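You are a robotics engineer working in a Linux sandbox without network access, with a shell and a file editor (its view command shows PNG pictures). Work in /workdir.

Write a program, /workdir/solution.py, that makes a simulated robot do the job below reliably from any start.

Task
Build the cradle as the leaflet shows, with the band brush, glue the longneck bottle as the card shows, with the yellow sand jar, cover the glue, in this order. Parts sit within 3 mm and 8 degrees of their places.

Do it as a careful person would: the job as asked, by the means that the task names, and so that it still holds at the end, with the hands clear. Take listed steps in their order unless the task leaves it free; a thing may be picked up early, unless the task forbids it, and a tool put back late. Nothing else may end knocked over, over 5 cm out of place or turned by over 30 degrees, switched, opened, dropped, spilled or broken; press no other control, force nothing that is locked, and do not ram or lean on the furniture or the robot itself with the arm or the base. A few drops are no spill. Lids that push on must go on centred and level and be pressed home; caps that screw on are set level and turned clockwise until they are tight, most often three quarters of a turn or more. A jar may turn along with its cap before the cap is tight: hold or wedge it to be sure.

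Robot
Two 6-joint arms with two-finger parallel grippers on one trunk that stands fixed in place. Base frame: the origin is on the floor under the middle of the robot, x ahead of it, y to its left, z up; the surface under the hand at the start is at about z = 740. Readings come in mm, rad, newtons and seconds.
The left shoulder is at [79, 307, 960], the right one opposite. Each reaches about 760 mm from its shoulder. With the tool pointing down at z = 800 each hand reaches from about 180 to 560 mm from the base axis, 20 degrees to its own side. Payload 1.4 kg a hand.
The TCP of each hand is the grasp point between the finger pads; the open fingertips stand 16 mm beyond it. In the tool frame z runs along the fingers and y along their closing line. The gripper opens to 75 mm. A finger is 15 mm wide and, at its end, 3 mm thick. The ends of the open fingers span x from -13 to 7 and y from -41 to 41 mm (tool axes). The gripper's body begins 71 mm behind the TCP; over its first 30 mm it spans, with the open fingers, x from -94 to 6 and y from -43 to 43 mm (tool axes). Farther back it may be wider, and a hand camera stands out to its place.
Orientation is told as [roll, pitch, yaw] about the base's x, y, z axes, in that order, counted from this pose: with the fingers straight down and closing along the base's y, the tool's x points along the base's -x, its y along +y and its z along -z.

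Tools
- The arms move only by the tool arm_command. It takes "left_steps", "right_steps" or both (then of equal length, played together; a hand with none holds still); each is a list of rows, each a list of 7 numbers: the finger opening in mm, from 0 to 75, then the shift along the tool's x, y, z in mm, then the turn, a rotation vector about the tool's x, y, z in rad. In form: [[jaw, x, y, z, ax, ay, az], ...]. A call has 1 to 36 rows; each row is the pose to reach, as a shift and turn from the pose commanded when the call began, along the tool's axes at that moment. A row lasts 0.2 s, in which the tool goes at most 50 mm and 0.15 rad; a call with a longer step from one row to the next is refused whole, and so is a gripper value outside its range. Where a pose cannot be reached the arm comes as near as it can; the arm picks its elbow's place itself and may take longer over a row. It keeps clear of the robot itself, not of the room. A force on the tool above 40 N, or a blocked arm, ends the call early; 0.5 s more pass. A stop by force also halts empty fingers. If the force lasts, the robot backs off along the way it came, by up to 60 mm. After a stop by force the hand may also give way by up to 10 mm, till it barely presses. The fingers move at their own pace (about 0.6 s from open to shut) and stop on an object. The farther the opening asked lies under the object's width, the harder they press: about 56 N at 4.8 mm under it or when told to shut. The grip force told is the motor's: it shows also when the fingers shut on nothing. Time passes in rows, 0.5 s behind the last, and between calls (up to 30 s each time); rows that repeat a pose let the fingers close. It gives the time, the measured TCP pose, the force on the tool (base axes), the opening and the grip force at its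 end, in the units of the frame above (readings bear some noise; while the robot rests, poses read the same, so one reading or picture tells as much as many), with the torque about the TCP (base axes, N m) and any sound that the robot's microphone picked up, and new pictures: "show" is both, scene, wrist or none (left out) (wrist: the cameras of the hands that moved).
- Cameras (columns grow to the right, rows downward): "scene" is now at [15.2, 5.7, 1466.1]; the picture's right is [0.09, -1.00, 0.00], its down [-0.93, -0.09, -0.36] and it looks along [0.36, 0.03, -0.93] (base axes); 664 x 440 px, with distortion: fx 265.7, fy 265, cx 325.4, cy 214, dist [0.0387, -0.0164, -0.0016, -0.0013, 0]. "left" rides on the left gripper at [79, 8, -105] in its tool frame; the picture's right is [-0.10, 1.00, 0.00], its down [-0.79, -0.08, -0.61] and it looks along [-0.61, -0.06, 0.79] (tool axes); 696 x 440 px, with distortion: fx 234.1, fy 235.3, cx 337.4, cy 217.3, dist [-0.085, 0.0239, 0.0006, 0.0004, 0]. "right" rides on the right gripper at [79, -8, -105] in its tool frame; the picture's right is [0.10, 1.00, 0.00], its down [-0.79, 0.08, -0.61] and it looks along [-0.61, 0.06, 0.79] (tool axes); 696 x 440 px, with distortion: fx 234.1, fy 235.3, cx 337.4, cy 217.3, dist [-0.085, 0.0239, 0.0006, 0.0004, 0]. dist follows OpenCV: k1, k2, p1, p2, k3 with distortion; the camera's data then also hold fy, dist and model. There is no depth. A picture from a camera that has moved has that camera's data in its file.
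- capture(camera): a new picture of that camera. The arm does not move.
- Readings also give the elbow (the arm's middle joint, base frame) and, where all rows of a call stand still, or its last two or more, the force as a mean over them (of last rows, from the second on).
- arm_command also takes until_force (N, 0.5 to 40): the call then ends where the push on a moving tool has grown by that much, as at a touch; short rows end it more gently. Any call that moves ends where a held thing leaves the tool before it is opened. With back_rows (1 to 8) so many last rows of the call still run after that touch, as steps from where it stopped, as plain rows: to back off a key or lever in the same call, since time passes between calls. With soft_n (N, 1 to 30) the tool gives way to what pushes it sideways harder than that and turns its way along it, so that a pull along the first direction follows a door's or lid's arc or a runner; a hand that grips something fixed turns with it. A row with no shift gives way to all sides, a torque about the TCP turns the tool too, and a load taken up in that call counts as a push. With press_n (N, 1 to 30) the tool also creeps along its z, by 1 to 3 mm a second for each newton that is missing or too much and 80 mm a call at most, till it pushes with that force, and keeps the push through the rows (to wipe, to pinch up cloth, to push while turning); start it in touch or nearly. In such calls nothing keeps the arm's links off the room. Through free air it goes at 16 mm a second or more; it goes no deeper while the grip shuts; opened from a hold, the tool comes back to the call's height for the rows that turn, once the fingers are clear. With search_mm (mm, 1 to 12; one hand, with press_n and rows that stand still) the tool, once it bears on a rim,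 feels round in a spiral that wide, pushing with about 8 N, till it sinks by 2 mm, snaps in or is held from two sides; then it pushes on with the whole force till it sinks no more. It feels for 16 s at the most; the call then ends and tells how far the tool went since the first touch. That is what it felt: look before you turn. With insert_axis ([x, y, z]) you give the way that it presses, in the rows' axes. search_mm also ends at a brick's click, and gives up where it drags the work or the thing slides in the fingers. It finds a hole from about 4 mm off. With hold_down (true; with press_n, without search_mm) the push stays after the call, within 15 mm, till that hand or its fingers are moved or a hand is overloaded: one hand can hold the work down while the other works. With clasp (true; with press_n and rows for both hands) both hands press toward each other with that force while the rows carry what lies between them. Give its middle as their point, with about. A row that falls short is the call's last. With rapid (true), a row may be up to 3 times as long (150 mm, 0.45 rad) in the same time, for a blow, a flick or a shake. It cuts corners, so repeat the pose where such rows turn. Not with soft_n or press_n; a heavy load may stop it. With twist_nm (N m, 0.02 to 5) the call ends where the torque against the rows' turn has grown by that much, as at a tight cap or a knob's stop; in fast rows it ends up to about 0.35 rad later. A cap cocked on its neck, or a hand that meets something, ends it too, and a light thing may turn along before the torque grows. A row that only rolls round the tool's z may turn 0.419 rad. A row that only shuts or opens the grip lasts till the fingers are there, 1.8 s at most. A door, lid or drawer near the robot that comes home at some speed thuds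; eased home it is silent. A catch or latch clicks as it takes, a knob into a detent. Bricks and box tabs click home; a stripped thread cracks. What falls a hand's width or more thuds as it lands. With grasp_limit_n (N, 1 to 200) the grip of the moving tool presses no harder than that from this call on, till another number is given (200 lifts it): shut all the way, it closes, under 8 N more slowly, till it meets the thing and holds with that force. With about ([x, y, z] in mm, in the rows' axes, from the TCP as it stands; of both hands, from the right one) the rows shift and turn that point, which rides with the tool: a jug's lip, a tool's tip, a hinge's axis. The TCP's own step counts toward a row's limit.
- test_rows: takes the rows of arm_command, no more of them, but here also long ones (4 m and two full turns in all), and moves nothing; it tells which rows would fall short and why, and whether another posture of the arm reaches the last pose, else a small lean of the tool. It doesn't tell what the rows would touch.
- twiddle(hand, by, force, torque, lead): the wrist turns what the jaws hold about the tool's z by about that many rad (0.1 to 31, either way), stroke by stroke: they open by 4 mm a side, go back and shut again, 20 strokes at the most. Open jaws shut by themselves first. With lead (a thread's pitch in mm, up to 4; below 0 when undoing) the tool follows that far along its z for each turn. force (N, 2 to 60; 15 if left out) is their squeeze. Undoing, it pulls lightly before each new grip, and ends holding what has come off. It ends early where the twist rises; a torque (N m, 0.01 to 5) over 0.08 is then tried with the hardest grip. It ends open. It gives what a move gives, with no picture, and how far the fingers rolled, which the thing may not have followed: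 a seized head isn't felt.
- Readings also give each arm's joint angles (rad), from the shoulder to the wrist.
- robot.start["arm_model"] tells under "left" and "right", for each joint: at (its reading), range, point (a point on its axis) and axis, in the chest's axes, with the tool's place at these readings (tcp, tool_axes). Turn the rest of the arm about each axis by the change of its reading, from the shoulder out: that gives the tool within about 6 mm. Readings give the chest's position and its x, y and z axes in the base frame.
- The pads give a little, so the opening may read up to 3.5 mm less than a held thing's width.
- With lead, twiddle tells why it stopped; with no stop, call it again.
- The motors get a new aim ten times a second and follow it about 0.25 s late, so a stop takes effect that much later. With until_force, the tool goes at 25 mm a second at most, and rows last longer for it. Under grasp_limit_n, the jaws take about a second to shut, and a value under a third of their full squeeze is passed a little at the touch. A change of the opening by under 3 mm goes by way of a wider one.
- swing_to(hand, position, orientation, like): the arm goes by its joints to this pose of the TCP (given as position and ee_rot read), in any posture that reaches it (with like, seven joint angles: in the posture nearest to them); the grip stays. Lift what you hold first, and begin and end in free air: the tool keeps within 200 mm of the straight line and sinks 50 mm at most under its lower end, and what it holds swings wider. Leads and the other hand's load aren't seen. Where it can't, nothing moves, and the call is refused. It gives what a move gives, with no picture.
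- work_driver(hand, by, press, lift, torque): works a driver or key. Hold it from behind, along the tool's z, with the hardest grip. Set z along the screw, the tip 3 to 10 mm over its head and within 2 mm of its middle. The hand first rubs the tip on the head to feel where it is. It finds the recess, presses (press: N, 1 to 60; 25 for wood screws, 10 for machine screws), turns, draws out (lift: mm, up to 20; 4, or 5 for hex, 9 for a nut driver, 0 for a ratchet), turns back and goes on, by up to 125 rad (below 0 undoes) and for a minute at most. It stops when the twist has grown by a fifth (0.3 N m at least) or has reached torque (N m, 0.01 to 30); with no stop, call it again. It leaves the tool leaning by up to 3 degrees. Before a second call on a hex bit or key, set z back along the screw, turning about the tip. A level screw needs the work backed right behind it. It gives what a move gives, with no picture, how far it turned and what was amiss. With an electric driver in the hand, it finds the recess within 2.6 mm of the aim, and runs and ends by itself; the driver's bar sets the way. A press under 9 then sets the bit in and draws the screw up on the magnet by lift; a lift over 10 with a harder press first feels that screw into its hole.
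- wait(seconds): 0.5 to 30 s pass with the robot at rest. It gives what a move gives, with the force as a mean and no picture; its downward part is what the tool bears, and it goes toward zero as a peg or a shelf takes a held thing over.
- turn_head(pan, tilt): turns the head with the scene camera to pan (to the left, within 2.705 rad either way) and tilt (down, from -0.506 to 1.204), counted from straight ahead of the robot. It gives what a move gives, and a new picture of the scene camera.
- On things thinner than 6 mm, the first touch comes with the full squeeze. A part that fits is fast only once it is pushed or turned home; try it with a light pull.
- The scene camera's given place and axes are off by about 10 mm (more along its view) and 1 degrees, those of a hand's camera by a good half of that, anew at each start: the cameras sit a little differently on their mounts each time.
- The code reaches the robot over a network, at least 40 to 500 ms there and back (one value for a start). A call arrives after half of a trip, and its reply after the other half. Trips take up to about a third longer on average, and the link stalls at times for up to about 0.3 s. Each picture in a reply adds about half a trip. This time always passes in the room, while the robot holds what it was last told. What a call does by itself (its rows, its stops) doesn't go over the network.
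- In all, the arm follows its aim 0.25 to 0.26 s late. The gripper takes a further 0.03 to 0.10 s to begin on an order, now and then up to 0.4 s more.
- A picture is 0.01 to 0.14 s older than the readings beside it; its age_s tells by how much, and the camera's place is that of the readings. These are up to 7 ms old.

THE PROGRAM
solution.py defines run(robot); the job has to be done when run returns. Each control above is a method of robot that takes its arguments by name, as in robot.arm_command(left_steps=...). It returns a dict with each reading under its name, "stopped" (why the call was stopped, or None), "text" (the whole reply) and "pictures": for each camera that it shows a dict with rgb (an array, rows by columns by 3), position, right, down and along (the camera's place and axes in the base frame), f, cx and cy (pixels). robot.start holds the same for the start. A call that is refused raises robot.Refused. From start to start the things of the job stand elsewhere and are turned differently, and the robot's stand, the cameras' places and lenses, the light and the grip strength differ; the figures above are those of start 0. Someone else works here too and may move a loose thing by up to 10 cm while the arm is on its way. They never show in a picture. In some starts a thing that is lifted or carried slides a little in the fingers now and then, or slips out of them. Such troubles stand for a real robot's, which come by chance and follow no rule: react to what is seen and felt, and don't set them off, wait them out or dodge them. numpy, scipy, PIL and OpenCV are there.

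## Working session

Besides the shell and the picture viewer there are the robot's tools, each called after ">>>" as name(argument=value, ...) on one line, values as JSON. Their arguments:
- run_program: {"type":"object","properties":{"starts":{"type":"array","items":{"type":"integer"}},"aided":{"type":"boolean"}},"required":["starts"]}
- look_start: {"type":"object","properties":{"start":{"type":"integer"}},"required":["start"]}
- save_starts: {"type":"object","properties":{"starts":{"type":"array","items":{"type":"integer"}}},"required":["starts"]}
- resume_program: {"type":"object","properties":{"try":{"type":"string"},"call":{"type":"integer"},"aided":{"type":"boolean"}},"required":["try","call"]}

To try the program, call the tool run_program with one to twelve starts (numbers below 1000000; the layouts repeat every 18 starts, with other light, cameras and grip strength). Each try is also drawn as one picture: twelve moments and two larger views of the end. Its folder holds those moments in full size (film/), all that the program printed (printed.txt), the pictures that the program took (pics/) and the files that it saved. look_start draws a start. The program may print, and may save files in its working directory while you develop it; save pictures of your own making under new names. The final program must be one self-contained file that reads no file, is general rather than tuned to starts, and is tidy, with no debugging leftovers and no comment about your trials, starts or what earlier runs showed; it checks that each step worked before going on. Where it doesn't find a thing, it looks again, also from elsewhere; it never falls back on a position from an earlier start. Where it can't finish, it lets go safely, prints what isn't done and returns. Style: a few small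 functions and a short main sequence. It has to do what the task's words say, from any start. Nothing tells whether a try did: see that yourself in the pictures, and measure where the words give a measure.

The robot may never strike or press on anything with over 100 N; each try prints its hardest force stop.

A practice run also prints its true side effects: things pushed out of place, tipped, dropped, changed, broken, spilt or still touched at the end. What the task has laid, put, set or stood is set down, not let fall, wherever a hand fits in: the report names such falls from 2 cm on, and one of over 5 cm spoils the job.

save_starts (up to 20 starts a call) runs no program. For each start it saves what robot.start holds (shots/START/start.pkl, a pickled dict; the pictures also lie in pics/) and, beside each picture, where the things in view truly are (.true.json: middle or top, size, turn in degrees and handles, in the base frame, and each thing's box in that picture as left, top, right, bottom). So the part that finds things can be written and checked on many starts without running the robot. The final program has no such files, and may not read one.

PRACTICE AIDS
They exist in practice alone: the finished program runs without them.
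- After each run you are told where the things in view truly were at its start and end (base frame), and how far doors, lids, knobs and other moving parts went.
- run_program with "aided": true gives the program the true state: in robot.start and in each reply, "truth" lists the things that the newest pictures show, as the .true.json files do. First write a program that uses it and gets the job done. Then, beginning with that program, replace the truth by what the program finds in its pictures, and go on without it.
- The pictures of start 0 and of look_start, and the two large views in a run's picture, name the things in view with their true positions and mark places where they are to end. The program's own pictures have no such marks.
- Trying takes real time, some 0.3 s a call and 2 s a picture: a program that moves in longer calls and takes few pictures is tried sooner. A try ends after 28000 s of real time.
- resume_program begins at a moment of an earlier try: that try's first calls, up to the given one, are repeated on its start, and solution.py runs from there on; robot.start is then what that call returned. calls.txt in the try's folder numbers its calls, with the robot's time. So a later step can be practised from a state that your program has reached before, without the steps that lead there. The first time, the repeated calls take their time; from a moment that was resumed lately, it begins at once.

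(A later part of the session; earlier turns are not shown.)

```bash
cd /workdir; cat src/e_plan.py src/f_bench.py
```

```text
# ---------------------------------------------------------------- keeping clear

HAND_BALLS = np.array([(x, y, -80, 20) for x in (-76, -44, -12) for y in (-24, 0, 24)]
                      + [(-44, 0, -120, 38), (-44, 0, -166, 42), (82, 0, -112, 22), (40, 0, -125, 16)], float)
FINGER_CUTS = resample(FINGER, FINGER[:, 0], (-55, -40, -26, -12, -5, 1.5, 8, 15.4))
EYE = np.array([79, 0, -105.0])
PARKED = {"left": shift(230, 390, 975) @ DOWN, "right": shift(230, -470, 975) @ DOWN}


def up(height, pose):
    return shift(z=height) @ pose


def balls_at(pose, balls):
    return np.c_[apply(pose, balls[:, :3]), balls[:, 3]]


def hand_balls(opening):
    rings = np.concatenate([finger_rings(FINGER_CUTS, opening, side) for side in (1, -1)])
    points = np.r_[rings[:, 1:].reshape(-1, 3), rings[:, 2:].mean(1)]
    heels = [(x, side * (opening / 2 + 17), -55, 8) for x in (-90, -68, -46, -24) for side in (1, -1)]
    return np.r_[HAND_BALLS, heels, np.pad(points, ((0, 0), (0, 1)))]


def finger_boxes(opening):
    return np.concatenate([block(back, front, -opening / 2 - outer, opening / 2 + outer, z, z_next).boxes
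                           for (z, back, front, _, outer), z_next in zip(FINGER_CUTS, FINGER_CUTS[1:, 0])])


def link_balls(poses):
    elbow, wrist = poses[2:4, :3, 3]
    return np.c_[wrist + np.linspace(0, 1, 5)[:, None] * (elbow - wrist), np.full(5, 48)]


class Space:
    """What an arm has to keep clear of: the things on the table, the fixtures, and the other arm, also along a sweep."""

    def __init__(self, arm, ignore=(), opening=None, sweep=(), elbow_room=10):
        self.arm, other = arm, arm.other
        things = [frame for frame in arm.tool.room.frames if isinstance(frame, Thing) and frame not in (arm.held, *ignore)]
        postures = [other.foot.pose @ chain(angles) for angles in (other.angles, *sweep)]
        bodies = [(thing.solid.boxes, inv(thing.pose)) for thing in things]
        bodies += [(finger_boxes(other.opening), inv(poses[-1])) for poses in postures]
        boxes = np.concatenate([boxes for boxes, _ in bodies])
        views = np.array([shift(*-box[0]) @ view for boxes, view in bodies for box in boxes])
        self.turns, self.shifts = views[:, :3, :3].transpose(0, 2, 1), views[:, None, :3, 3]
        self.halves, self.round = boxes[:, 1:2], boxes[:, 2:]
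        self.others = np.concatenate([*map(link_balls, postures), *(balls_at(poses[-1], HAND_BALLS) for poses in postures)])
        self.balls = hand_balls(arm.opening if opening is None else opening)
        if arm.held and arm.held not in ignore:
            self.balls = np.r_[self.balls, np.pad(apply(arm.held.local, arm.held.solid.points), ((0, 0), (0, 1)))]
        self.margins = np.full((5 + len(self.balls), len(self.others)), elbow_room)
        self.margins[:5] = self.margins[:, :5 * len(postures)] = 60

    def distances(self, points):
        offsets = abs(points @ self.turns + self.shifts)
        offsets = np.where(self.round, norm(offsets * self.round, axis=2, keepdims=True), offsets) - self.halves
        outside = np.sqrt((np.maximum(offsets, 0) ** 2 * (1 - self.round / 2)).sum(2))
        return (outside + np.minimum(offsets.max(2), 0)).min(0)

    def clearance(self, angles):
        poses = self.arm.foot.pose @ chain(angles)
        balls = np.r_[link_balls(poses), balls_at(poses[-1], self.balls)]
        apart = norm(balls[:, None, :3] - self.others[:, :3], axis=2) - self.others[:, 3] - self.margins
        return (np.minimum(self.distances(balls[:, :3]), apart.min(1)) - balls[:, 3]).min()

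    def strain(self, *poses):
        """How awkward these poses of the tool are; infinite if one is out of reach or blocked."""
        way = [self.arm.solve(pose) for pose in poses]
        if any(angles is None for angles in way):
            return np.inf
        clearance, leeway = min(map(self.clearance, way)), min(map(self.arm.leeway, way))
        return np.inf if clearance < 0 else 12 / (min(clearance, 20) + 1) + 0.3 / min(leeway, 0.7)

    def route(self, goal):
        """A clear way to these joint angles, raised as far as is needed."""
        start = self.arm.angles
        ends = self.clearance(start), self.clearance(goal)
        for attempt in range(240):
            shares = np.array([0, 1]) + RANDOM.uniform(0, 0.35, 2) * (1, -1)
            rises = np.outer(RANDOM.uniform(0.3, 1, 2), (0, -1, 0, 1, 0, 0)) * min(0.03 * attempt, 0.45)
            vias = start + np.outer(shares, goal - start) + rises + RANDOM.normal(size=(2, 6)) * min(0.004 * attempt, 0.3)
            corners = np.array([start, *vias, goal])
            marks = np.r_[0, (abs(np.diff(corners, axis=0)) * (450, 450, 350, 240, 170, 120)).max(1).cumsum()]
            along = np.linspace(0, marks[-1], int(marks[-1] / 15) + 2)
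            care = min(1, 2 - attempt / 120)
            needs = np.minimum(12 + 10 * care, np.minimum(ends[0] + 0.2 * care * along, ends[1] + 0.2 * care * along[::-1])) - 3
            way = resample(corners, marks, along)
            if all(self.arm.leeway(angles) > 0 and not spills(self.arm, self.arm.foot.pose @ chain(angles)[-1])
                   and self.clearance(angles) > need for angles, need in zip(way[1:], needs[1:])):
                return way[1:]
        raise NoWay(f"no clear way for the {self.arm.name} arm")


def spills(arm, pose):
    return bool(arm.held) and arm.held.solid is SAND_JAR and (pose @ arm.held.local)[2, 2] < 0.4


def travel(arm, pose, pace=0.8):
    goal, arm.haven = arm.solve(pose, 0.01), None
    if goal is None:
        raise NoWay(f"a place is out of the {arm.name} arm's reach")
    if abs(goal - arm.angles).max() > 0.01:
        arm.follow(Space(arm).route(goal), pace)
    arm.haven = pose


def park(*arms):
    for arm in arms:
        if norm(arm.tool.place - PARKED[arm.name][:3, 3]) > 25:
            arm.jaw = 0 if arm.held else 75
            travel(arm, PARKED[arm.name])


def cheapest(options, strain):
    """Of the options, each a cost and a choice, the least sum of cost and strain and its choice."""
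    least, best = np.inf, None
    for cost, choice in sorted(options, key=lambda option: option[0]):
        if cost + 1 < least and (total := cost + strain(choice)) < least:
            least, best = total, choice
    return least, best


def easiest(options, strain, what):
    least, best = cheapest(options, strain)
    if best is None:
        raise NoWay(f"found no way to {what}")
    print('  easiest', what, round(least, 2))  # DEBUG
    return best


def face(arm, thing, side=UP, distance=210):
    """Brings the hand's camera to where it sees the thing, as nearly as may be along the line `side`."""
    corners = apply(thing.pose, thing.solid.points)
    middle, triangles = (corners.min(0) + corners.max(0)) / 2, thing.room.triangles(but=(thing, arm.tool))
    space, options = Space(arm, opening=75, elbow_room=65), []
    for yaw, rise, far in itertools.product(range(0, 360, 20), (25, 40, 60, 80), (0, 50, 100, 160)):
        sight = shift(*middle) @ rz(yaw) @ ry(rise - 90) @ shift(z=distance + far)
        options.append((6 * (1 - abs(sight[:3, 2] @ side)) + far / 80 + RANDOM.random() / 2, sight @ ry(14) @ DOWN @ shift(*-EYE)))

    def strain(pose):
        cost, eye = space.strain(pose, up(-15, pose)), apply(pose, EYE)
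        return cost + (cost < np.inf and 5 * hidden(corners - eye, triangles - eye).mean() + 99 * spills(arm, pose))

    pose = easiest(options, strain, f"see the {thing.name}")
    arm.jaw = 0 if arm.held else 75
    travel(arm, pose)

# ---------------------------------------------------------------- things and their grips

Grip = collections.namedtuple("Grip", "cost pose width opening")
ALONG, ACROSS, ALL_ROUND = (0, 180), (90, -90), range(0, 360, 10)
ONE_WAY, EITHER_WAY = [np.eye(4)], [np.eye(4), rz(180)]
ROLLED, SPUN = [rx(roll) for roll in ALL_ROUND], [rz(yaw) for yaw in ALL_ROUND]


def grips(place, width, yaws, pitches=range(-40, 41, 10), rolls=(0,), backs=(0,), play=16, cost=0):
    """Grips down the z axis of a place: rolled about a round thing's axis, pitched about the closing line, drawn back."""
    return [Grip(cost + (pitch / 35) ** 2 + (back - backs[0]) / 2, place @ rx(roll) @ rz(yaw) @ ry(pitch) @ shift(z=back) @ DOWN,
                 width, min(75, width + play)) for roll, yaw, pitch, back in itertools.product(rolls, yaws, pitches, backs)]


def edge_grips(place, width, yaws, back):
    """Grips across a plate that lies on either face."""
    return [grip for side in (90, -90) for grip in grips(place @ ry(side), width, yaws, (-10, 0, 10), backs=(back, back + 2))]


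def patch(colour, corner, opposite):
    """Points in a box of a thing that show this colour."""
    return colour, np.add(corner, RANDOM.random((20, 3)) * np.subtract(opposite, corner))


FLAT, LOOSE = spread(8, 0.05, 0.02, 5), spread(5, 7, 7, 6)
ON_FOOT_OR_FACE = [np.eye(4), shift(z=4) @ ry(90)]


class Thing(Frame):
    """A thing on the table.

    It lies in one of its `rests`, give or take `slack`, and looks the same in all its `twins` poses.
    Its `spare` grips only serve to hand it over.  While it is `lost`, its place is a mere guess.
    """

    def __init__(self, room, name, solid, patches=(), grips=(), spare=(), rests=ONE_WAY, slack=LOOSE,
                 twins=EITHER_WAY, weight=0.2, middle=(0, 0, 0)):
        super().__init__(room, name, solid)
        self.patches, self.grips, self.spare, self.rests, self.slack = patches, grips, spare, rests, slack
        self.twins, self.weight, self.middle, self.lost = twins, weight, middle, False

    def with_load(self):
        """The thing and all that it bears."""
        return [self] + [part for other in self.room.frames if other.parent is self for part in other.with_load()]


class Bench:
    """The robot, all things of the job, and how far the job has got."""

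    def __init__(self, robot):
        self.robot, self.room = robot, Room()
        self.arms = self.left, self.right = Arm(robot, self.room, "left", 1), Arm(robot, self.room, "right", -1)
        self.left.other, self.right.other = self.right, self.left
        self.head, self.table_corners, self.site = Frame(self.room, "head"), None, None
        self.add_cradle_parts(functools.partial(Thing, self.room))
        self.add_other_things(functools.partial(Thing, self.room))
        self.knob_grip, self.jar_home, self.glued, self.sanded, self.tilt = None, None, [], [], 110
        self.pushes = np.array([(-0.9, 0, -1.5), (0.7, 0, -1.5)])

    def add_cradle_parts(self, thing):
        steep = range(-30, 31, 15)
        self.bed = thing("bed", BED, [patch("brown", (-145, -68, 0), (145, 68, 0))],
                         grips(shift(-3.5, 0, 8), 30, ACROSS, range(-30, 31, 10), play=8),
                         rests=[shift(z=16)], slack=FLAT, twins=ONE_WAY, weight=4, middle=(-4, 0, -8))
        self.cheeks = [thing("cheek", CHEEK, [patch("wood", (0, -38, 10), (0, 38, 27))], grips(shift(z=31), 9, ACROSS),
                             [grip for y in (32, -32) for grip in edge_grips(shift(0, y, 21), 41.7, ACROSS, 12)],
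                             ON_FOOT_OR_FACE) for _ in range(2)]
        self.rollers = [thing("roller", ROLLER, [patch("red", (-38, -5, 0), (38, 5, 0))],
                              grips(shift(), 22, ALONG, steep, ALL_ROUND, (3, 7, 10)), rests=[shift(z=11)],
                              twins=[way @ roll for way in EITHER_WAY for roll in ROLLED], weight=0.4) for _ in range(2)]
        self.pan = thing("pan", PAN, [patch("grey", (-25, -45, 15), (25, 45, 15))],
                         [grip for way in EITHER_WAY for grip in grips(way @ shift(30.4, 0, 22), 3, ACROSS)
                          + grips(way @ shift(0, 51.4, 22), 3, ALONG)], weight=0.4)
        self.guard = thing("guard", GUARD, [patch("white", (0, -33, 20), (0, 33, 88))], grips(shift(z=72), 5, ACROSS),
                           edge_grips(shift(z=30), 74.2, ALONG, 14), ON_FOOT_OR_FACE)
        self.fork = thing("fork", FORK, [patch("wood", (0, -25, 12), (0, 25, 48))], grips(shift(z=42), 9, ACROSS),
                          edge_grips(shift(z=20), 59.6, ALONG, 12), ON_FOOT_OR_FACE)
        self.stop = thing("end stop", STOP, [patch("wood", (0, -19, 12), (0, 19, 46))], grips(shift(z=70), 10, ACROSS),
                          edge_grips(shift(z=30), 47.4, ALONG, 12), ON_FOOT_OR_FACE)
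        self.bottle = thing("bottle", BOTTLE, [patch("green", (10, -12, 0), (150, 12, 0))],
                            grips(shift(90), 60, ALONG, steep, ALL_ROUND), rests=[shift(z=30)],
                            twins=ROLLED, weight=2, middle=(95, 0, 0))
        by_cork = (grips(shift(23.5), 23.6, [0], (-15, -30), ALL_ROUND, (6, 9))
                   + grips(shift(32), 23.6, [180], (10, 0, -15), ALL_ROUND, (6, 9)))
        otherwise = (grips(shift(63, 27.2), 13.6, [0], (0, 15, 30), ALL_ROUND, (0, 10))
                     + grips(shift(66, 27.2), 13.6, [180], (-15, -30, -45), ALL_ROUND, (11,), cost=4)
                     + grips(shift(27), 23.6, ALONG, (-45, -30, 30, 45), ALL_ROUND, (8,), cost=4)
                     + [grip for roll in ROLLED for grip in grips(shift(24.2) @ roll, 48.3, ACROSS, [0], backs=(8,), cost=6)])
        self.crank = thing("crank", CRANK, [patch("brown", (17, -6, 0), (38, 6, 0)), patch("wood", (43, 0, 0), (46, 30, 0)),
                                            patch("red", (53, 25, 0), (70, 29, 0))],
                           by_cork, by_cork + otherwise, [shift(z=14) @ rx(roll) for roll in (-5, 45, 135, 185)],
                           np.array([5, 5, 6, 0.3, 0.2, 0.1]), ONE_WAY)

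    def add_other_things(self, thing):
        self.brush = thing("brush", BRUSH, [patch("teal", (-48, 0, 0), (70, 0, 0))],
                           grips(shift(-6), 7.6, [0], [25], ALL_ROUND, (3, 14.5)), rests=[shift(z=4)], twins=ROLLED)
        self.glue_jar = thing("glue jar", GLUE_JAR, [patch("white", (-20, -20, 70), (20, 20, 80))], slack=FLAT, twins=SPUN)
        self.sand_jar = thing("sand jar", SAND_JAR, [patch("yellow", (-11, -11, 8), (11, 11, 18))],
                              grips(shift(z=57), 45.6, ALL_ROUND, (-60, 42, 50)), slack=FLAT,
                              twins=SPUN, weight=1.3, middle=(0, 0, 30))
        self.parts_tray = thing("parts tray", tray(149.5), [patch("dark", (-120, -140, 6), (120, 40, 6))], slack=FLAT, twins=ONE_WAY)
        self.bottle_tray = thing("bottle tray", tray(80), [patch("dark", (-120, -72, 6), (120, -10, 6))], slack=FLAT, twins=ONE_WAY)
        self.leaflet = thing("leaflet", sign(210, 260, 30), [patch("white", (0.58 * z, -200, z), (0.58 * z, 200, z)) for z in (12, 250)])
        self.card = thing("card", sign(120, 208, 30), [patch("green", (0.58 * z, 30, z), (0.58 * z, 100, z)) for z in (32, 120)])
        self.fixtures = thing("fixtures", (block(-200, 155, -430, 430, 0, 897) + block(0, 2000, -2000, 2000, 0, TABLE)).unmarked())
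        self.fixtures.assume(None, np.eye(4), np.zeros(6))
```

```bash
cd /workdir; cat src/g_handle.py src/h_find.py
```

```text
# ---------------------------------------------------------------- handling things

SLIDE = np.array([2.5, 0.3, 5, 1 * DEG, 3 * DEG, 1 * DEG])


def lose(thing):
    """Notes that the thing has to be looked for, and returns the trouble to raise."""
    thing.lost = True
    return Trouble(f"the {thing.name} is not where it should be")


def slant(pose):
    """The cost of a pose of the tool whose closing line is not level."""
    return 6 * pose[2, 1] ** 2 + 9 * (pose[2, 2] > -0.2)


def near_things(arm, thing):
    """The thing and those that rest on the same support within sight."""
    support = thing.parent if isinstance(thing.parent, Thing) else thing
    return [thing] + [other for other in thing.room.frames if other is not thing and support in (other, other.parent)
                      and norm(other.place - arm.tool.place) < 260]


def refit(thing, pictures, doubt, about=None):
    """Fits a thing that has most likely stayed where it was, but may have moved by about `doubt`; tells if it was seen."""
    room = thing.room
    start = best = room.state()
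    most = 0
    for moved, order in ((0, 1), (1, 1), (1, -1)):
        room.restore(start)
        thing.doubt(doubt * max(moved, 0.1), about)
        share = np.mean([picture.fit(*thing.with_load()) for picture in pictures[::order]]) - 0.06 * moved
        if share > most:
            most, best = share, room.state()
        if most > 0.75:
            break
    room.restore(best)
    return most > 0


def placing(arm, thing, seats, lift):
    """A function that tells for a grip the strain at the handiest of these seats."""
    space = functools.cache(lambda width: Space(arm, [thing], width + 10, arm.other.sweep))

    def strain(grip):
        options = [(slant(pose), pose) for pose in seats @ grip.pose if slant(pose) < 3]
        return cheapest(options, lambda pose: space(grip.width).strain(up(7, pose), up(lift, pose)))[0]
    return strain


def gripping(arm, thing, grips, onward, lift):
    """The options of these grips and their strain, with the strain of what follows."""
    space = functools.cache(lambda opening: Space(arm, [thing] * (thing.solid is BED), opening))
    pose, lying = thing.pose, thing is not arm.other.held

    def strain(grip):
        tool = pose @ grip.pose
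        cost = space(grip.opening).strain(tool, tool @ shift(z=-50), up(lift, tool))
        return cost + (cost < np.inf and onward(grip))
    return [(grip.cost + cost, grip) for grip in grips if (cost := lying * slant(pose @ grip.pose)) < 3], strain


def grasp(arm, thing, grips, onward=lambda grip: 0, lift=0):
    """Shuts the fingers on a thing, looking at it on the way."""
    def choose():
        return easiest(*gripping(arm, thing, grips, onward, lift), f"grip the {thing.name}")

    grip = choose()
    views = [(-rise / 5 - jaw / 3, (jaw, up(rise, thing.pose @ grip.pose @ shift(z=-50)))) for rise in (0, 20, 40) for jaw in (75, grip.opening)]
    arm.jaw, pose = easiest(views, lambda view: Space(arm, opening=view[0]).strain(view[1]), f"come near the {thing.name}")
    travel(arm, pose)
    picture = arm.look()
    picture.fit(*near_things(arm, thing))
    if not refit(thing, [picture], spread(4, 2, 2, 4)):
        raise lose(thing)
    grip = choose()
    arm.jaw = grip.opening
    travel(arm, thing.pose @ grip.pose @ shift(z=-45))
    if not arm.look().fit(thing):
        raise lose(thing)
    arm.slide(thing.pose @ grip.pose @ shift(z=-35), thing.pose @ grip.pose, pace=0.15)
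    arm.look().fit(thing)
    arm.trim(thing.pose @ grip.pose, loose=arm.tool.pose[:3, 2], within=0.9)
    arm.grip(0, grasp_limit_n=50)
    if arm.opening < 1 or abs(arm.opening - grip.width + 1) > 4:
        raise lose(thing)


def take(arm, thing, lift=0):
    thing.attach(arm.tool)
    thing.doubt(spread(1, 1, 1, 1.5), arm.tool)
    arm.held = thing
    if lift:
        arm.slide(up(lift, arm.tool.pose))


def let_go(arm, back=45):
    """Stops pushing, opens the fingers and draws them back."""
    arm.held = None
    arm.follow([arm.angles])
    arm.jaw = min(75, arm.opening + 13)
    arm.send(arm.steps([arm.angles] * 4))
    arm.slide(arm.tool.pose @ shift(z=-back), pace=0.3)
    arm.haven = None


def release(arm, support):
    arm.held.attach(support)
    arm.held.doubt(spread(1.5, 3, 2, 1.5))
    let_go(arm)


def hand_over(giver, onward):
    """Passes the held thing to the other hand in the air."""
    thing, taker, readings, space = giver.held, giver.other, giver.joints.readings, Space(giver)
    costs = {id(grip): onward(grip) for grip in thing.grips}
    useful = [grip._replace(cost=grip.cost + costs[id(grip)]) for grip in thing.grips if costs[id(grip)] < np.inf]

    def strain(pose):
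        cost = space.strain(pose, pose @ shift(z=-60))
        if cost < np.inf:
            giver.joints.readings = giver.solve(pose) - giver.joints.local
            cost += cheapest(*gripping(taker, thing, useful, lambda grip: 0, 0))[0]
            giver.joints.readings = readings
        return cost

    offers = [(0, shift(410, 0, 980) @ rz(-giver.side * way) @ ry(-lean) @ rz(spin) @ DOWN)
              for way in (50, 90) for lean in (50, 80) for spin in range(-135, 136, 45)]
    travel(giver, easiest(offers, strain, f"hand the {thing.name} over"))
    thing.doubt(SLIDE / 2, giver.tool)
    grasp(taker, thing, useful)
    take(taker, thing)
    let_go(giver, 55)
    park(giver)


def fetch(thing, seats, *arms, lift=35):
    """Gets the thing into one of these hands, held so that it can go to one of the seats; returns that arm."""
    for arm in arms:
        if arm.held is thing:
            return arm
    onward = {arm: placing(arm, thing, np.array(seats), lift) for arm in arms}
    plans = [(0, (arm, thing.grips, onward[arm])) for arm in arms] + [(15, (arm.other, thing.spare, lambda grip: 0)) for arm in arms]
    if arms[0].other.held is thing:
        arm, grips = arms[0].other, thing.spare
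    else:
        arm, grips, then = easiest(plans, lambda plan: cheapest(*gripping(plan[0], thing, *plan[1:], lift))[0], f"pick the {thing.name} up")
        grasp(arm, thing, grips, then, lift)
        take(arm, thing, lift)
    if grips is thing.grips:
        return arm
    hand_over(arm, onward[arm.other])
    return arm.other


def measure(arm, support):
    """Finds where the held thing is against its support, from both hands' cameras."""
    pictures = [arm.look(), arm.other.look()]
    if not refit(support, pictures, spread(3, 0.1, 0.1, 1)):
        raise lose(support)
    if not refit(arm.held, pictures, SLIDE, arm.tool):
        raise Trouble(f"the {arm.held.name} is not seen in the hand")
    return pictures[0]


def bring(arm, support, seats, hover):
    """Carries the held thing near the handiest of its seats, with the other hand watching; returns that seat."""
    thing, grip = arm.held, inv(arm.held.local)
    space, base = Space(arm, [thing], arm.opening + 10, arm.other.sweep), support.pose
    seat = easiest([(slant(base @ seat @ grip), seat) for seat in seats],
                   lambda seat: space.strain(base @ hover @ seat @ grip, up(7, base @ seat @ grip)), f"bring the {thing.name}")
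    travel(arm, base @ hover @ seat @ grip)
    face(arm.other, thing, arm.tool.pose[:3, 1])
    return seat



def put_down(arm, support, seats):
    """Sets the held thing down in the handiest of these seats."""
    thing = arm.held

    def at(seat, height):
        return up(height, support.pose @ seat @ inv(thing.local))

    space = Space(arm, [thing], arm.opening + 10)
    seat = easiest([(slant(at(seat, 0)), seat) for seat in seats],
                   lambda seat: space.strain(at(seat, 3), at(seat, 40)), f"put the {thing.name} down")
    travel(arm, at(seat, 40))
    picture = arm.look()
    picture.fit(support)
    refit(thing, [picture], SLIDE, arm.tool)
    arm.slide(at(seat, 10))
    arm.trim(at(seat, 10))
    arm.slide(at(seat, -1), pace=0.06)
    release(arm, support)


def room_at(bench, space, thing, pose):
    """How far a thing in this pose is from the table's edges and from what else is in the space."""
    points, reach = apply(pose, thing.solid.points), norm(thing.solid.points, axis=1).max()
    return min(space.distances(points).min(), ((pose[:2, 3] - bench.table_corners) * [[1], [-1]]).min() - 0.6 * reach - 10)


def put_aside(bench, arm):
    """Sets the held thing down on a free spot of the table, away from the cradle's site."""
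    thing, space = arm.held, Space(arm, [bench.fixtures])

    def cost(pose):
        from_site = norm(apply(inv(bench.site) @ pose, thing.solid.points)[:, :2], axis=1).min()
        return norm((pose - thing.pose)[:2, 3]) - 8 * min(room_at(bench, space, thing, pose), from_site - 150, 35)

    poses = [shift(x, y * arm.side, TABLE) @ rz(yaw) @ rest for x in range(230, 501, 30) for y in range(-30, 451, 30)
             for yaw in range(0, 360, 90) for rest in thing.rests]
    put_down(arm, bench.fixtures, [pose @ twin for pose in sorted(poses, key=cost)[:12 * len(thing.rests)] for twin in thing.twins])
    thing.lost = True

# ---------------------------------------------------------------- finding things

SURE = 0.35
BRUSH_REST = shift(-42.4, -45, 25.3)


def look_round(bench, pan):
    data = bench.robot.turn_head(pan=pan, tilt=1.05)["pictures"]["scene"]
    pose = shift(*data["position"])
    pose[:3, :3] = Rotation.from_matrix(np.c_[data["right"], data["down"], data["along"]]).as_matrix()
    bench.head.assume(None, pose, spread(10, 15, 1, 1))
    return Picture(bench.head, data)


def see_table(bench, picture):
    """Finds the edges of the blue table top, and takes all beyond its left edge for a wall."""
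    mask = cv2.morphologyEx(np.uint8(picture.mask("blue")), cv2.MORPH_OPEN, np.ones((5, 5)))
    if mask.sum() < 2000:
        raise Trouble("the table is not seen")
    eye = picture.camera.place
    places = eye + picture.rays(np.argwhere(mask)[:, ::-1]) * (TABLE - eye[2])
    bench.table_corners = np.percentile(places[:, :2], (0.5, 99.5), axis=0)
    bench.fixtures.solid += block(-200, 2000, bench.table_corners[1, 1], 2000, 0, 2000).unmarked()


def from_above(thing, rest):
    """Short pieces of the edges that a resting thing and its load show from above, and their patches."""
    parts = [(part, rest @ inv(thing.pose) @ part.pose) for part in thing.with_load()]
    edges = []
    for part, pose in parts:
        facing = part.solid.edges[:, 2:] @ pose[2, :3]
        edges += list(apply(pose, part.solid.edges[(facing.max(1) > 0.01) & ((facing.min(1) <= 0.01) | part.solid.sharp), :2]))
    starts, ends = np.array(edges).transpose(1, 0, 2)
    lengths = norm(ends - starts, axis=1)
    marks = np.linspace(0, lengths.sum(), 70, endpoint=False)
    which = np.searchsorted(lengths.cumsum(), marks)
    along = unit(ends - starts)[which]
    points = ends[which] - along * (lengths.cumsum()[which] - marks)[:, None]
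    return points, points + along, [(colour, apply(pose, spots)) for part, pose in parts for colour, spots in part.patches]


def placed(places, points):
    """The points for each place on the table, given as x, y and yaw."""
    flat = (points[..., 0] + 1j * points[..., 1]) * np.exp(1j * places[:, 2:]) + places[:, :1] + 1j * places[:, 1:2]
    return np.stack(np.broadcast_arrays(flat.real, flat.imag, TABLE + points[..., 2]), -1)


def settle(picture, rays, starts, ends, patches):
    """Throws many copies of a shape onto these lines of sight and lets the best of them climb; returns scores and places."""
    def rate(places, blur):
        pixels = picture.pixels(placed(places, starts))
        normals = (picture.pixels(placed(places, ends)) - pixels)[..., ::-1] * (1, -1)
        colours = np.mean([picture.colour_share(colour, placed(places, spots)) for colour, spots in patches], 0)
        return picture.edge_score(pixels, normals, blur) * (0.15 + colours ** 2)

    eye, places = picture.camera.place, np.c_[np.zeros((12000, 2)), RANDOM.uniform(0, 2 * np.pi, 12000)]
    spots = placed(places, RANDOM.choice(patches[0][1], (len(places), 1)))[:, 0]
    places[:, :2] = (eye + RANDOM.choice(rays, len(places)) * (spots[:, 2:] - eye[2]) - spots)[:, :2]
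    step = (eye[2] - TABLE) / picture.focus[0] / np.array([1, 1, norm(starts[:, :2], axis=1).mean()])
    scores = rate(places, 8) + rate(places, 4)
    for blur, keep in ((8, 900), (4, 600), (4, 400), (4, 300), (2, 200), (2, 150), (1, 100), (1, 100)):
        places = places[np.argsort(-scores)[:keep], None] + RANDOM.normal(size=(keep, 10, 3)) * step * np.linspace(0, blur, 10)[:, None]
        scores = rate(places.reshape(-1, 3), blur).reshape(keep, -1)
        places, scores = places[range(keep), scores.argmax(1)], scores.max(1)
    return zip(scores, places)


def likely_poses(bench, picture, thing, corners, apart, height=0):
    """Where a thing may lie between these corners, best first, and this far apart."""
    eye, (colour, spots) = picture.camera.place, thing.patches[0]
    known = bench.room.triangles(but=(bench.bed, bench.parts_tray, bench.bottle_tray, *thing.with_load())) - eye

    def open_rays(pixels):
        """The lines of sight that reach the table between the corners and meet no known thing."""
        rays = picture.rays(pixels) if len(pixels) else np.zeros((0, 3))
        sights = rays * (TABLE + 1 - eye[2])
        places = (eye + sights)[:, :2]
        return rays[((places > corners[0]) & (places < corners[1])).all(1) & ~hidden(sights, known)]

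    rays = open_rays(RANDOM.permutation(np.argwhere(picture.mask(colour)))[:12000, ::-1])
    tries = [(score, shift(x, y, TABLE) @ turn(2, yaw) @ rest) for rest in up(height, thing.rests) if len(rays)
             for score, (x, y, yaw) in settle(picture, rays, *from_above(thing, rest))]
    poses = []
    for score, pose in sorted(tries, key=lambda entry: -entry[0]):
        if (score > 0.15 and len(poses) < 5 and all(misfit(thing, pose, other) > apart for other in poses)
                and len(open_rays(picture.pixels(apply(pose, spots)))) > 0.4 * len(spots)):
            poses.append(pose)
            SCORES.append(round(score, 2))  # DEBUG
    return poses


def misfit(thing, pose, other):
    """How far apart two poses of a thing are, unless it looks the same in them."""
    points = thing.solid.points[::len(thing.solid.points) // 20 + 1]
    return norm((pose @ thing.twins - other) @ np.c_[points, np.ones(len(points))].T, axis=1).mean(1).min()
SCORES = []  # DEBUG


def agreement(picture, thing):
    """Fits a thing and its load to the picture, and tells how well edges and colours then agree (0 to 1)."""
    parts = thing.with_load()
    share = picture.fit(*parts) and picture.weakest_half
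    colours = [picture.colour_share(colour, apply(part.pose, spots)) for part in parts for colour, spots in part.patches]
    print('   agreement', thing.name, round(share, 2), np.round(colours, 1), thing.place.round())  # DEBUG
    return share * (0.3 + 0.7 * np.mean(colours))


def spot(bench, picture, thing):
    """Finds a thing in a close picture, where it is thought to be or near there; tells if it did."""
    thing.attach(None)
    start = best = bench.room.state()
    most, guess, near = SURE, thing.pose, thing.place[:2] + [[-150], [150]]
    for height in [0] if thing.slack is FLAT else [2, 18, 40]:
        for pose in [guess] * (height < 9) + likely_poses(bench, picture, thing, near, 10, height):
            thing.assume(None, pose, thing.slack)
            score = agreement(picture, thing) - height / 500
            if score > most:
                most, best = score, bench.room.state()
            bench.room.restore(start)
        if most > 0.6:
            break
    bench.room.restore(best)
    print('   spot', thing.name, round(most, 2), thing.place.round(), truth_error(thing))  # DEBUG
    return most > SURE


def look_closely(bench, thing):
    arm = min(bench.arms, key=lambda arm: norm(thing.place - arm.foot.place) + 300 * bool(arm.held))
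    park(arm.other)
    face(arm, thing, distance=260)
    return spot(bench, arm.look(), thing)


def overviews(bench):
    """Pictures of the whole table: from the head, then from the hands."""
    for pan in (0, 0.6, -0.6):
        park(*bench.arms)
        yield look_round(bench, pan)
    for (x, y, lean), arm in itertools.product(((250, 400, 0), (290, 130, 0), (430, 300, 15)), bench.arms):
        park(arm.other)
        travel(arm, shift(x, y * arm.side, 975) @ ry(-lean) @ DOWN)
        yield arm.look()


def find(bench, thing):
    """Looks for a lost thing where it was and then all over the table, until a close look shows it."""
    guesses = (pose for picture in overviews(bench) for pose in likely_poses(bench, picture, thing, bench.table_corners, 60)[:2])
    searched = [NOWHERE[:3, 3]]
    for pose in itertools.chain([thing.pose], guesses):
        if norm(pose[:3, 3] - searched, axis=1).min() > 40:
            searched.append(pose[:3, 3])
            thing.assume(None, pose, thing.slack)
            with contextlib.suppress(NoWay):
                if look_closely(bench, thing):
                    thing.lost = False
                    return
    raise Trouble(f"the {thing.name} is not to be found")


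def pack_trays(bench):
    """Expects each part in the rests that its tray has for it."""
    for part, rest in zip((*bench.cheeks, bench.stop, bench.fork, bench.guard, *bench.rollers),
                          (shift(-95, 75, 6), shift(-40, 75, 6), shift(15, 75, 6), shift(75, 75, 6),
                           shift(-62, -2, 6) @ rz(90), shift(-62, -105, 22), shift(-62, -50, 22))):
        part.assume(bench.parts_tray, rest, spread(0.5, 0.2, 0.5, 0.5))
    bench.bottle.assume(bench.bottle_tray, shift(-116, 28, 39), spread(0.7, 0.3, 0.3, 0.3))
    bench.brush.assume(bench.bottle_tray, BRUSH_REST, spread(0.7, 0.3, 0.7, 0.3))


def survey(bench):
    """Finds all things roughly from the head, and then each of them closely."""
    park(*bench.arms)
    for arm in bench.arms:
        arm.look().fit(arm.tool)
    picture = look_round(bench, 0)
    see_table(bench, picture)
    pack_trays(bench)
    things = bench.bed, bench.parts_tray, bench.bottle_tray, bench.glue_jar, bench.sand_jar, bench.crank, bench.pan
    for thing in (bench.leaflet, bench.card, *things):
        thing.assume(None, [*likely_poses(bench, picture, thing, bench.table_corners, 30), NOWHERE][0], 2 * FLAT)
        if thing not in things and agreement(picture, thing) < SURE:
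            thing.local = NOWHERE
    find(bench, bench.bed)
    for arm in bench.arms:
        park(arm.other)
        face(arm, bench.bed, unit(np.array([-1, arm.side, 1.5])), 260)
        arm.look().fit(bench.bed)
    for thing in things[1:]:
        find(bench, thing)


def glance(bench):
    """Unless a hand is busy, checks from the head that the tall things still stand where they were."""
    if bench.left.held or bench.right.held:
        return
    park(*bench.arms)
    picture = look_round(bench, 0)
    picture.fit(*bench.bed.with_load(), bench.parts_tray, bench.bottle_tray)
    for thing in (bench.leaflet, bench.card):
        refit(thing, [picture], 3 * FLAT)
    for jar in (bench.glue_jar, bench.sand_jar):
        if not jar.parent and picture.colour_share(jar.patches[0][0], apply(jar.pose, jar.patches[0][1])) < 0.3:
            find(bench, jar)
```

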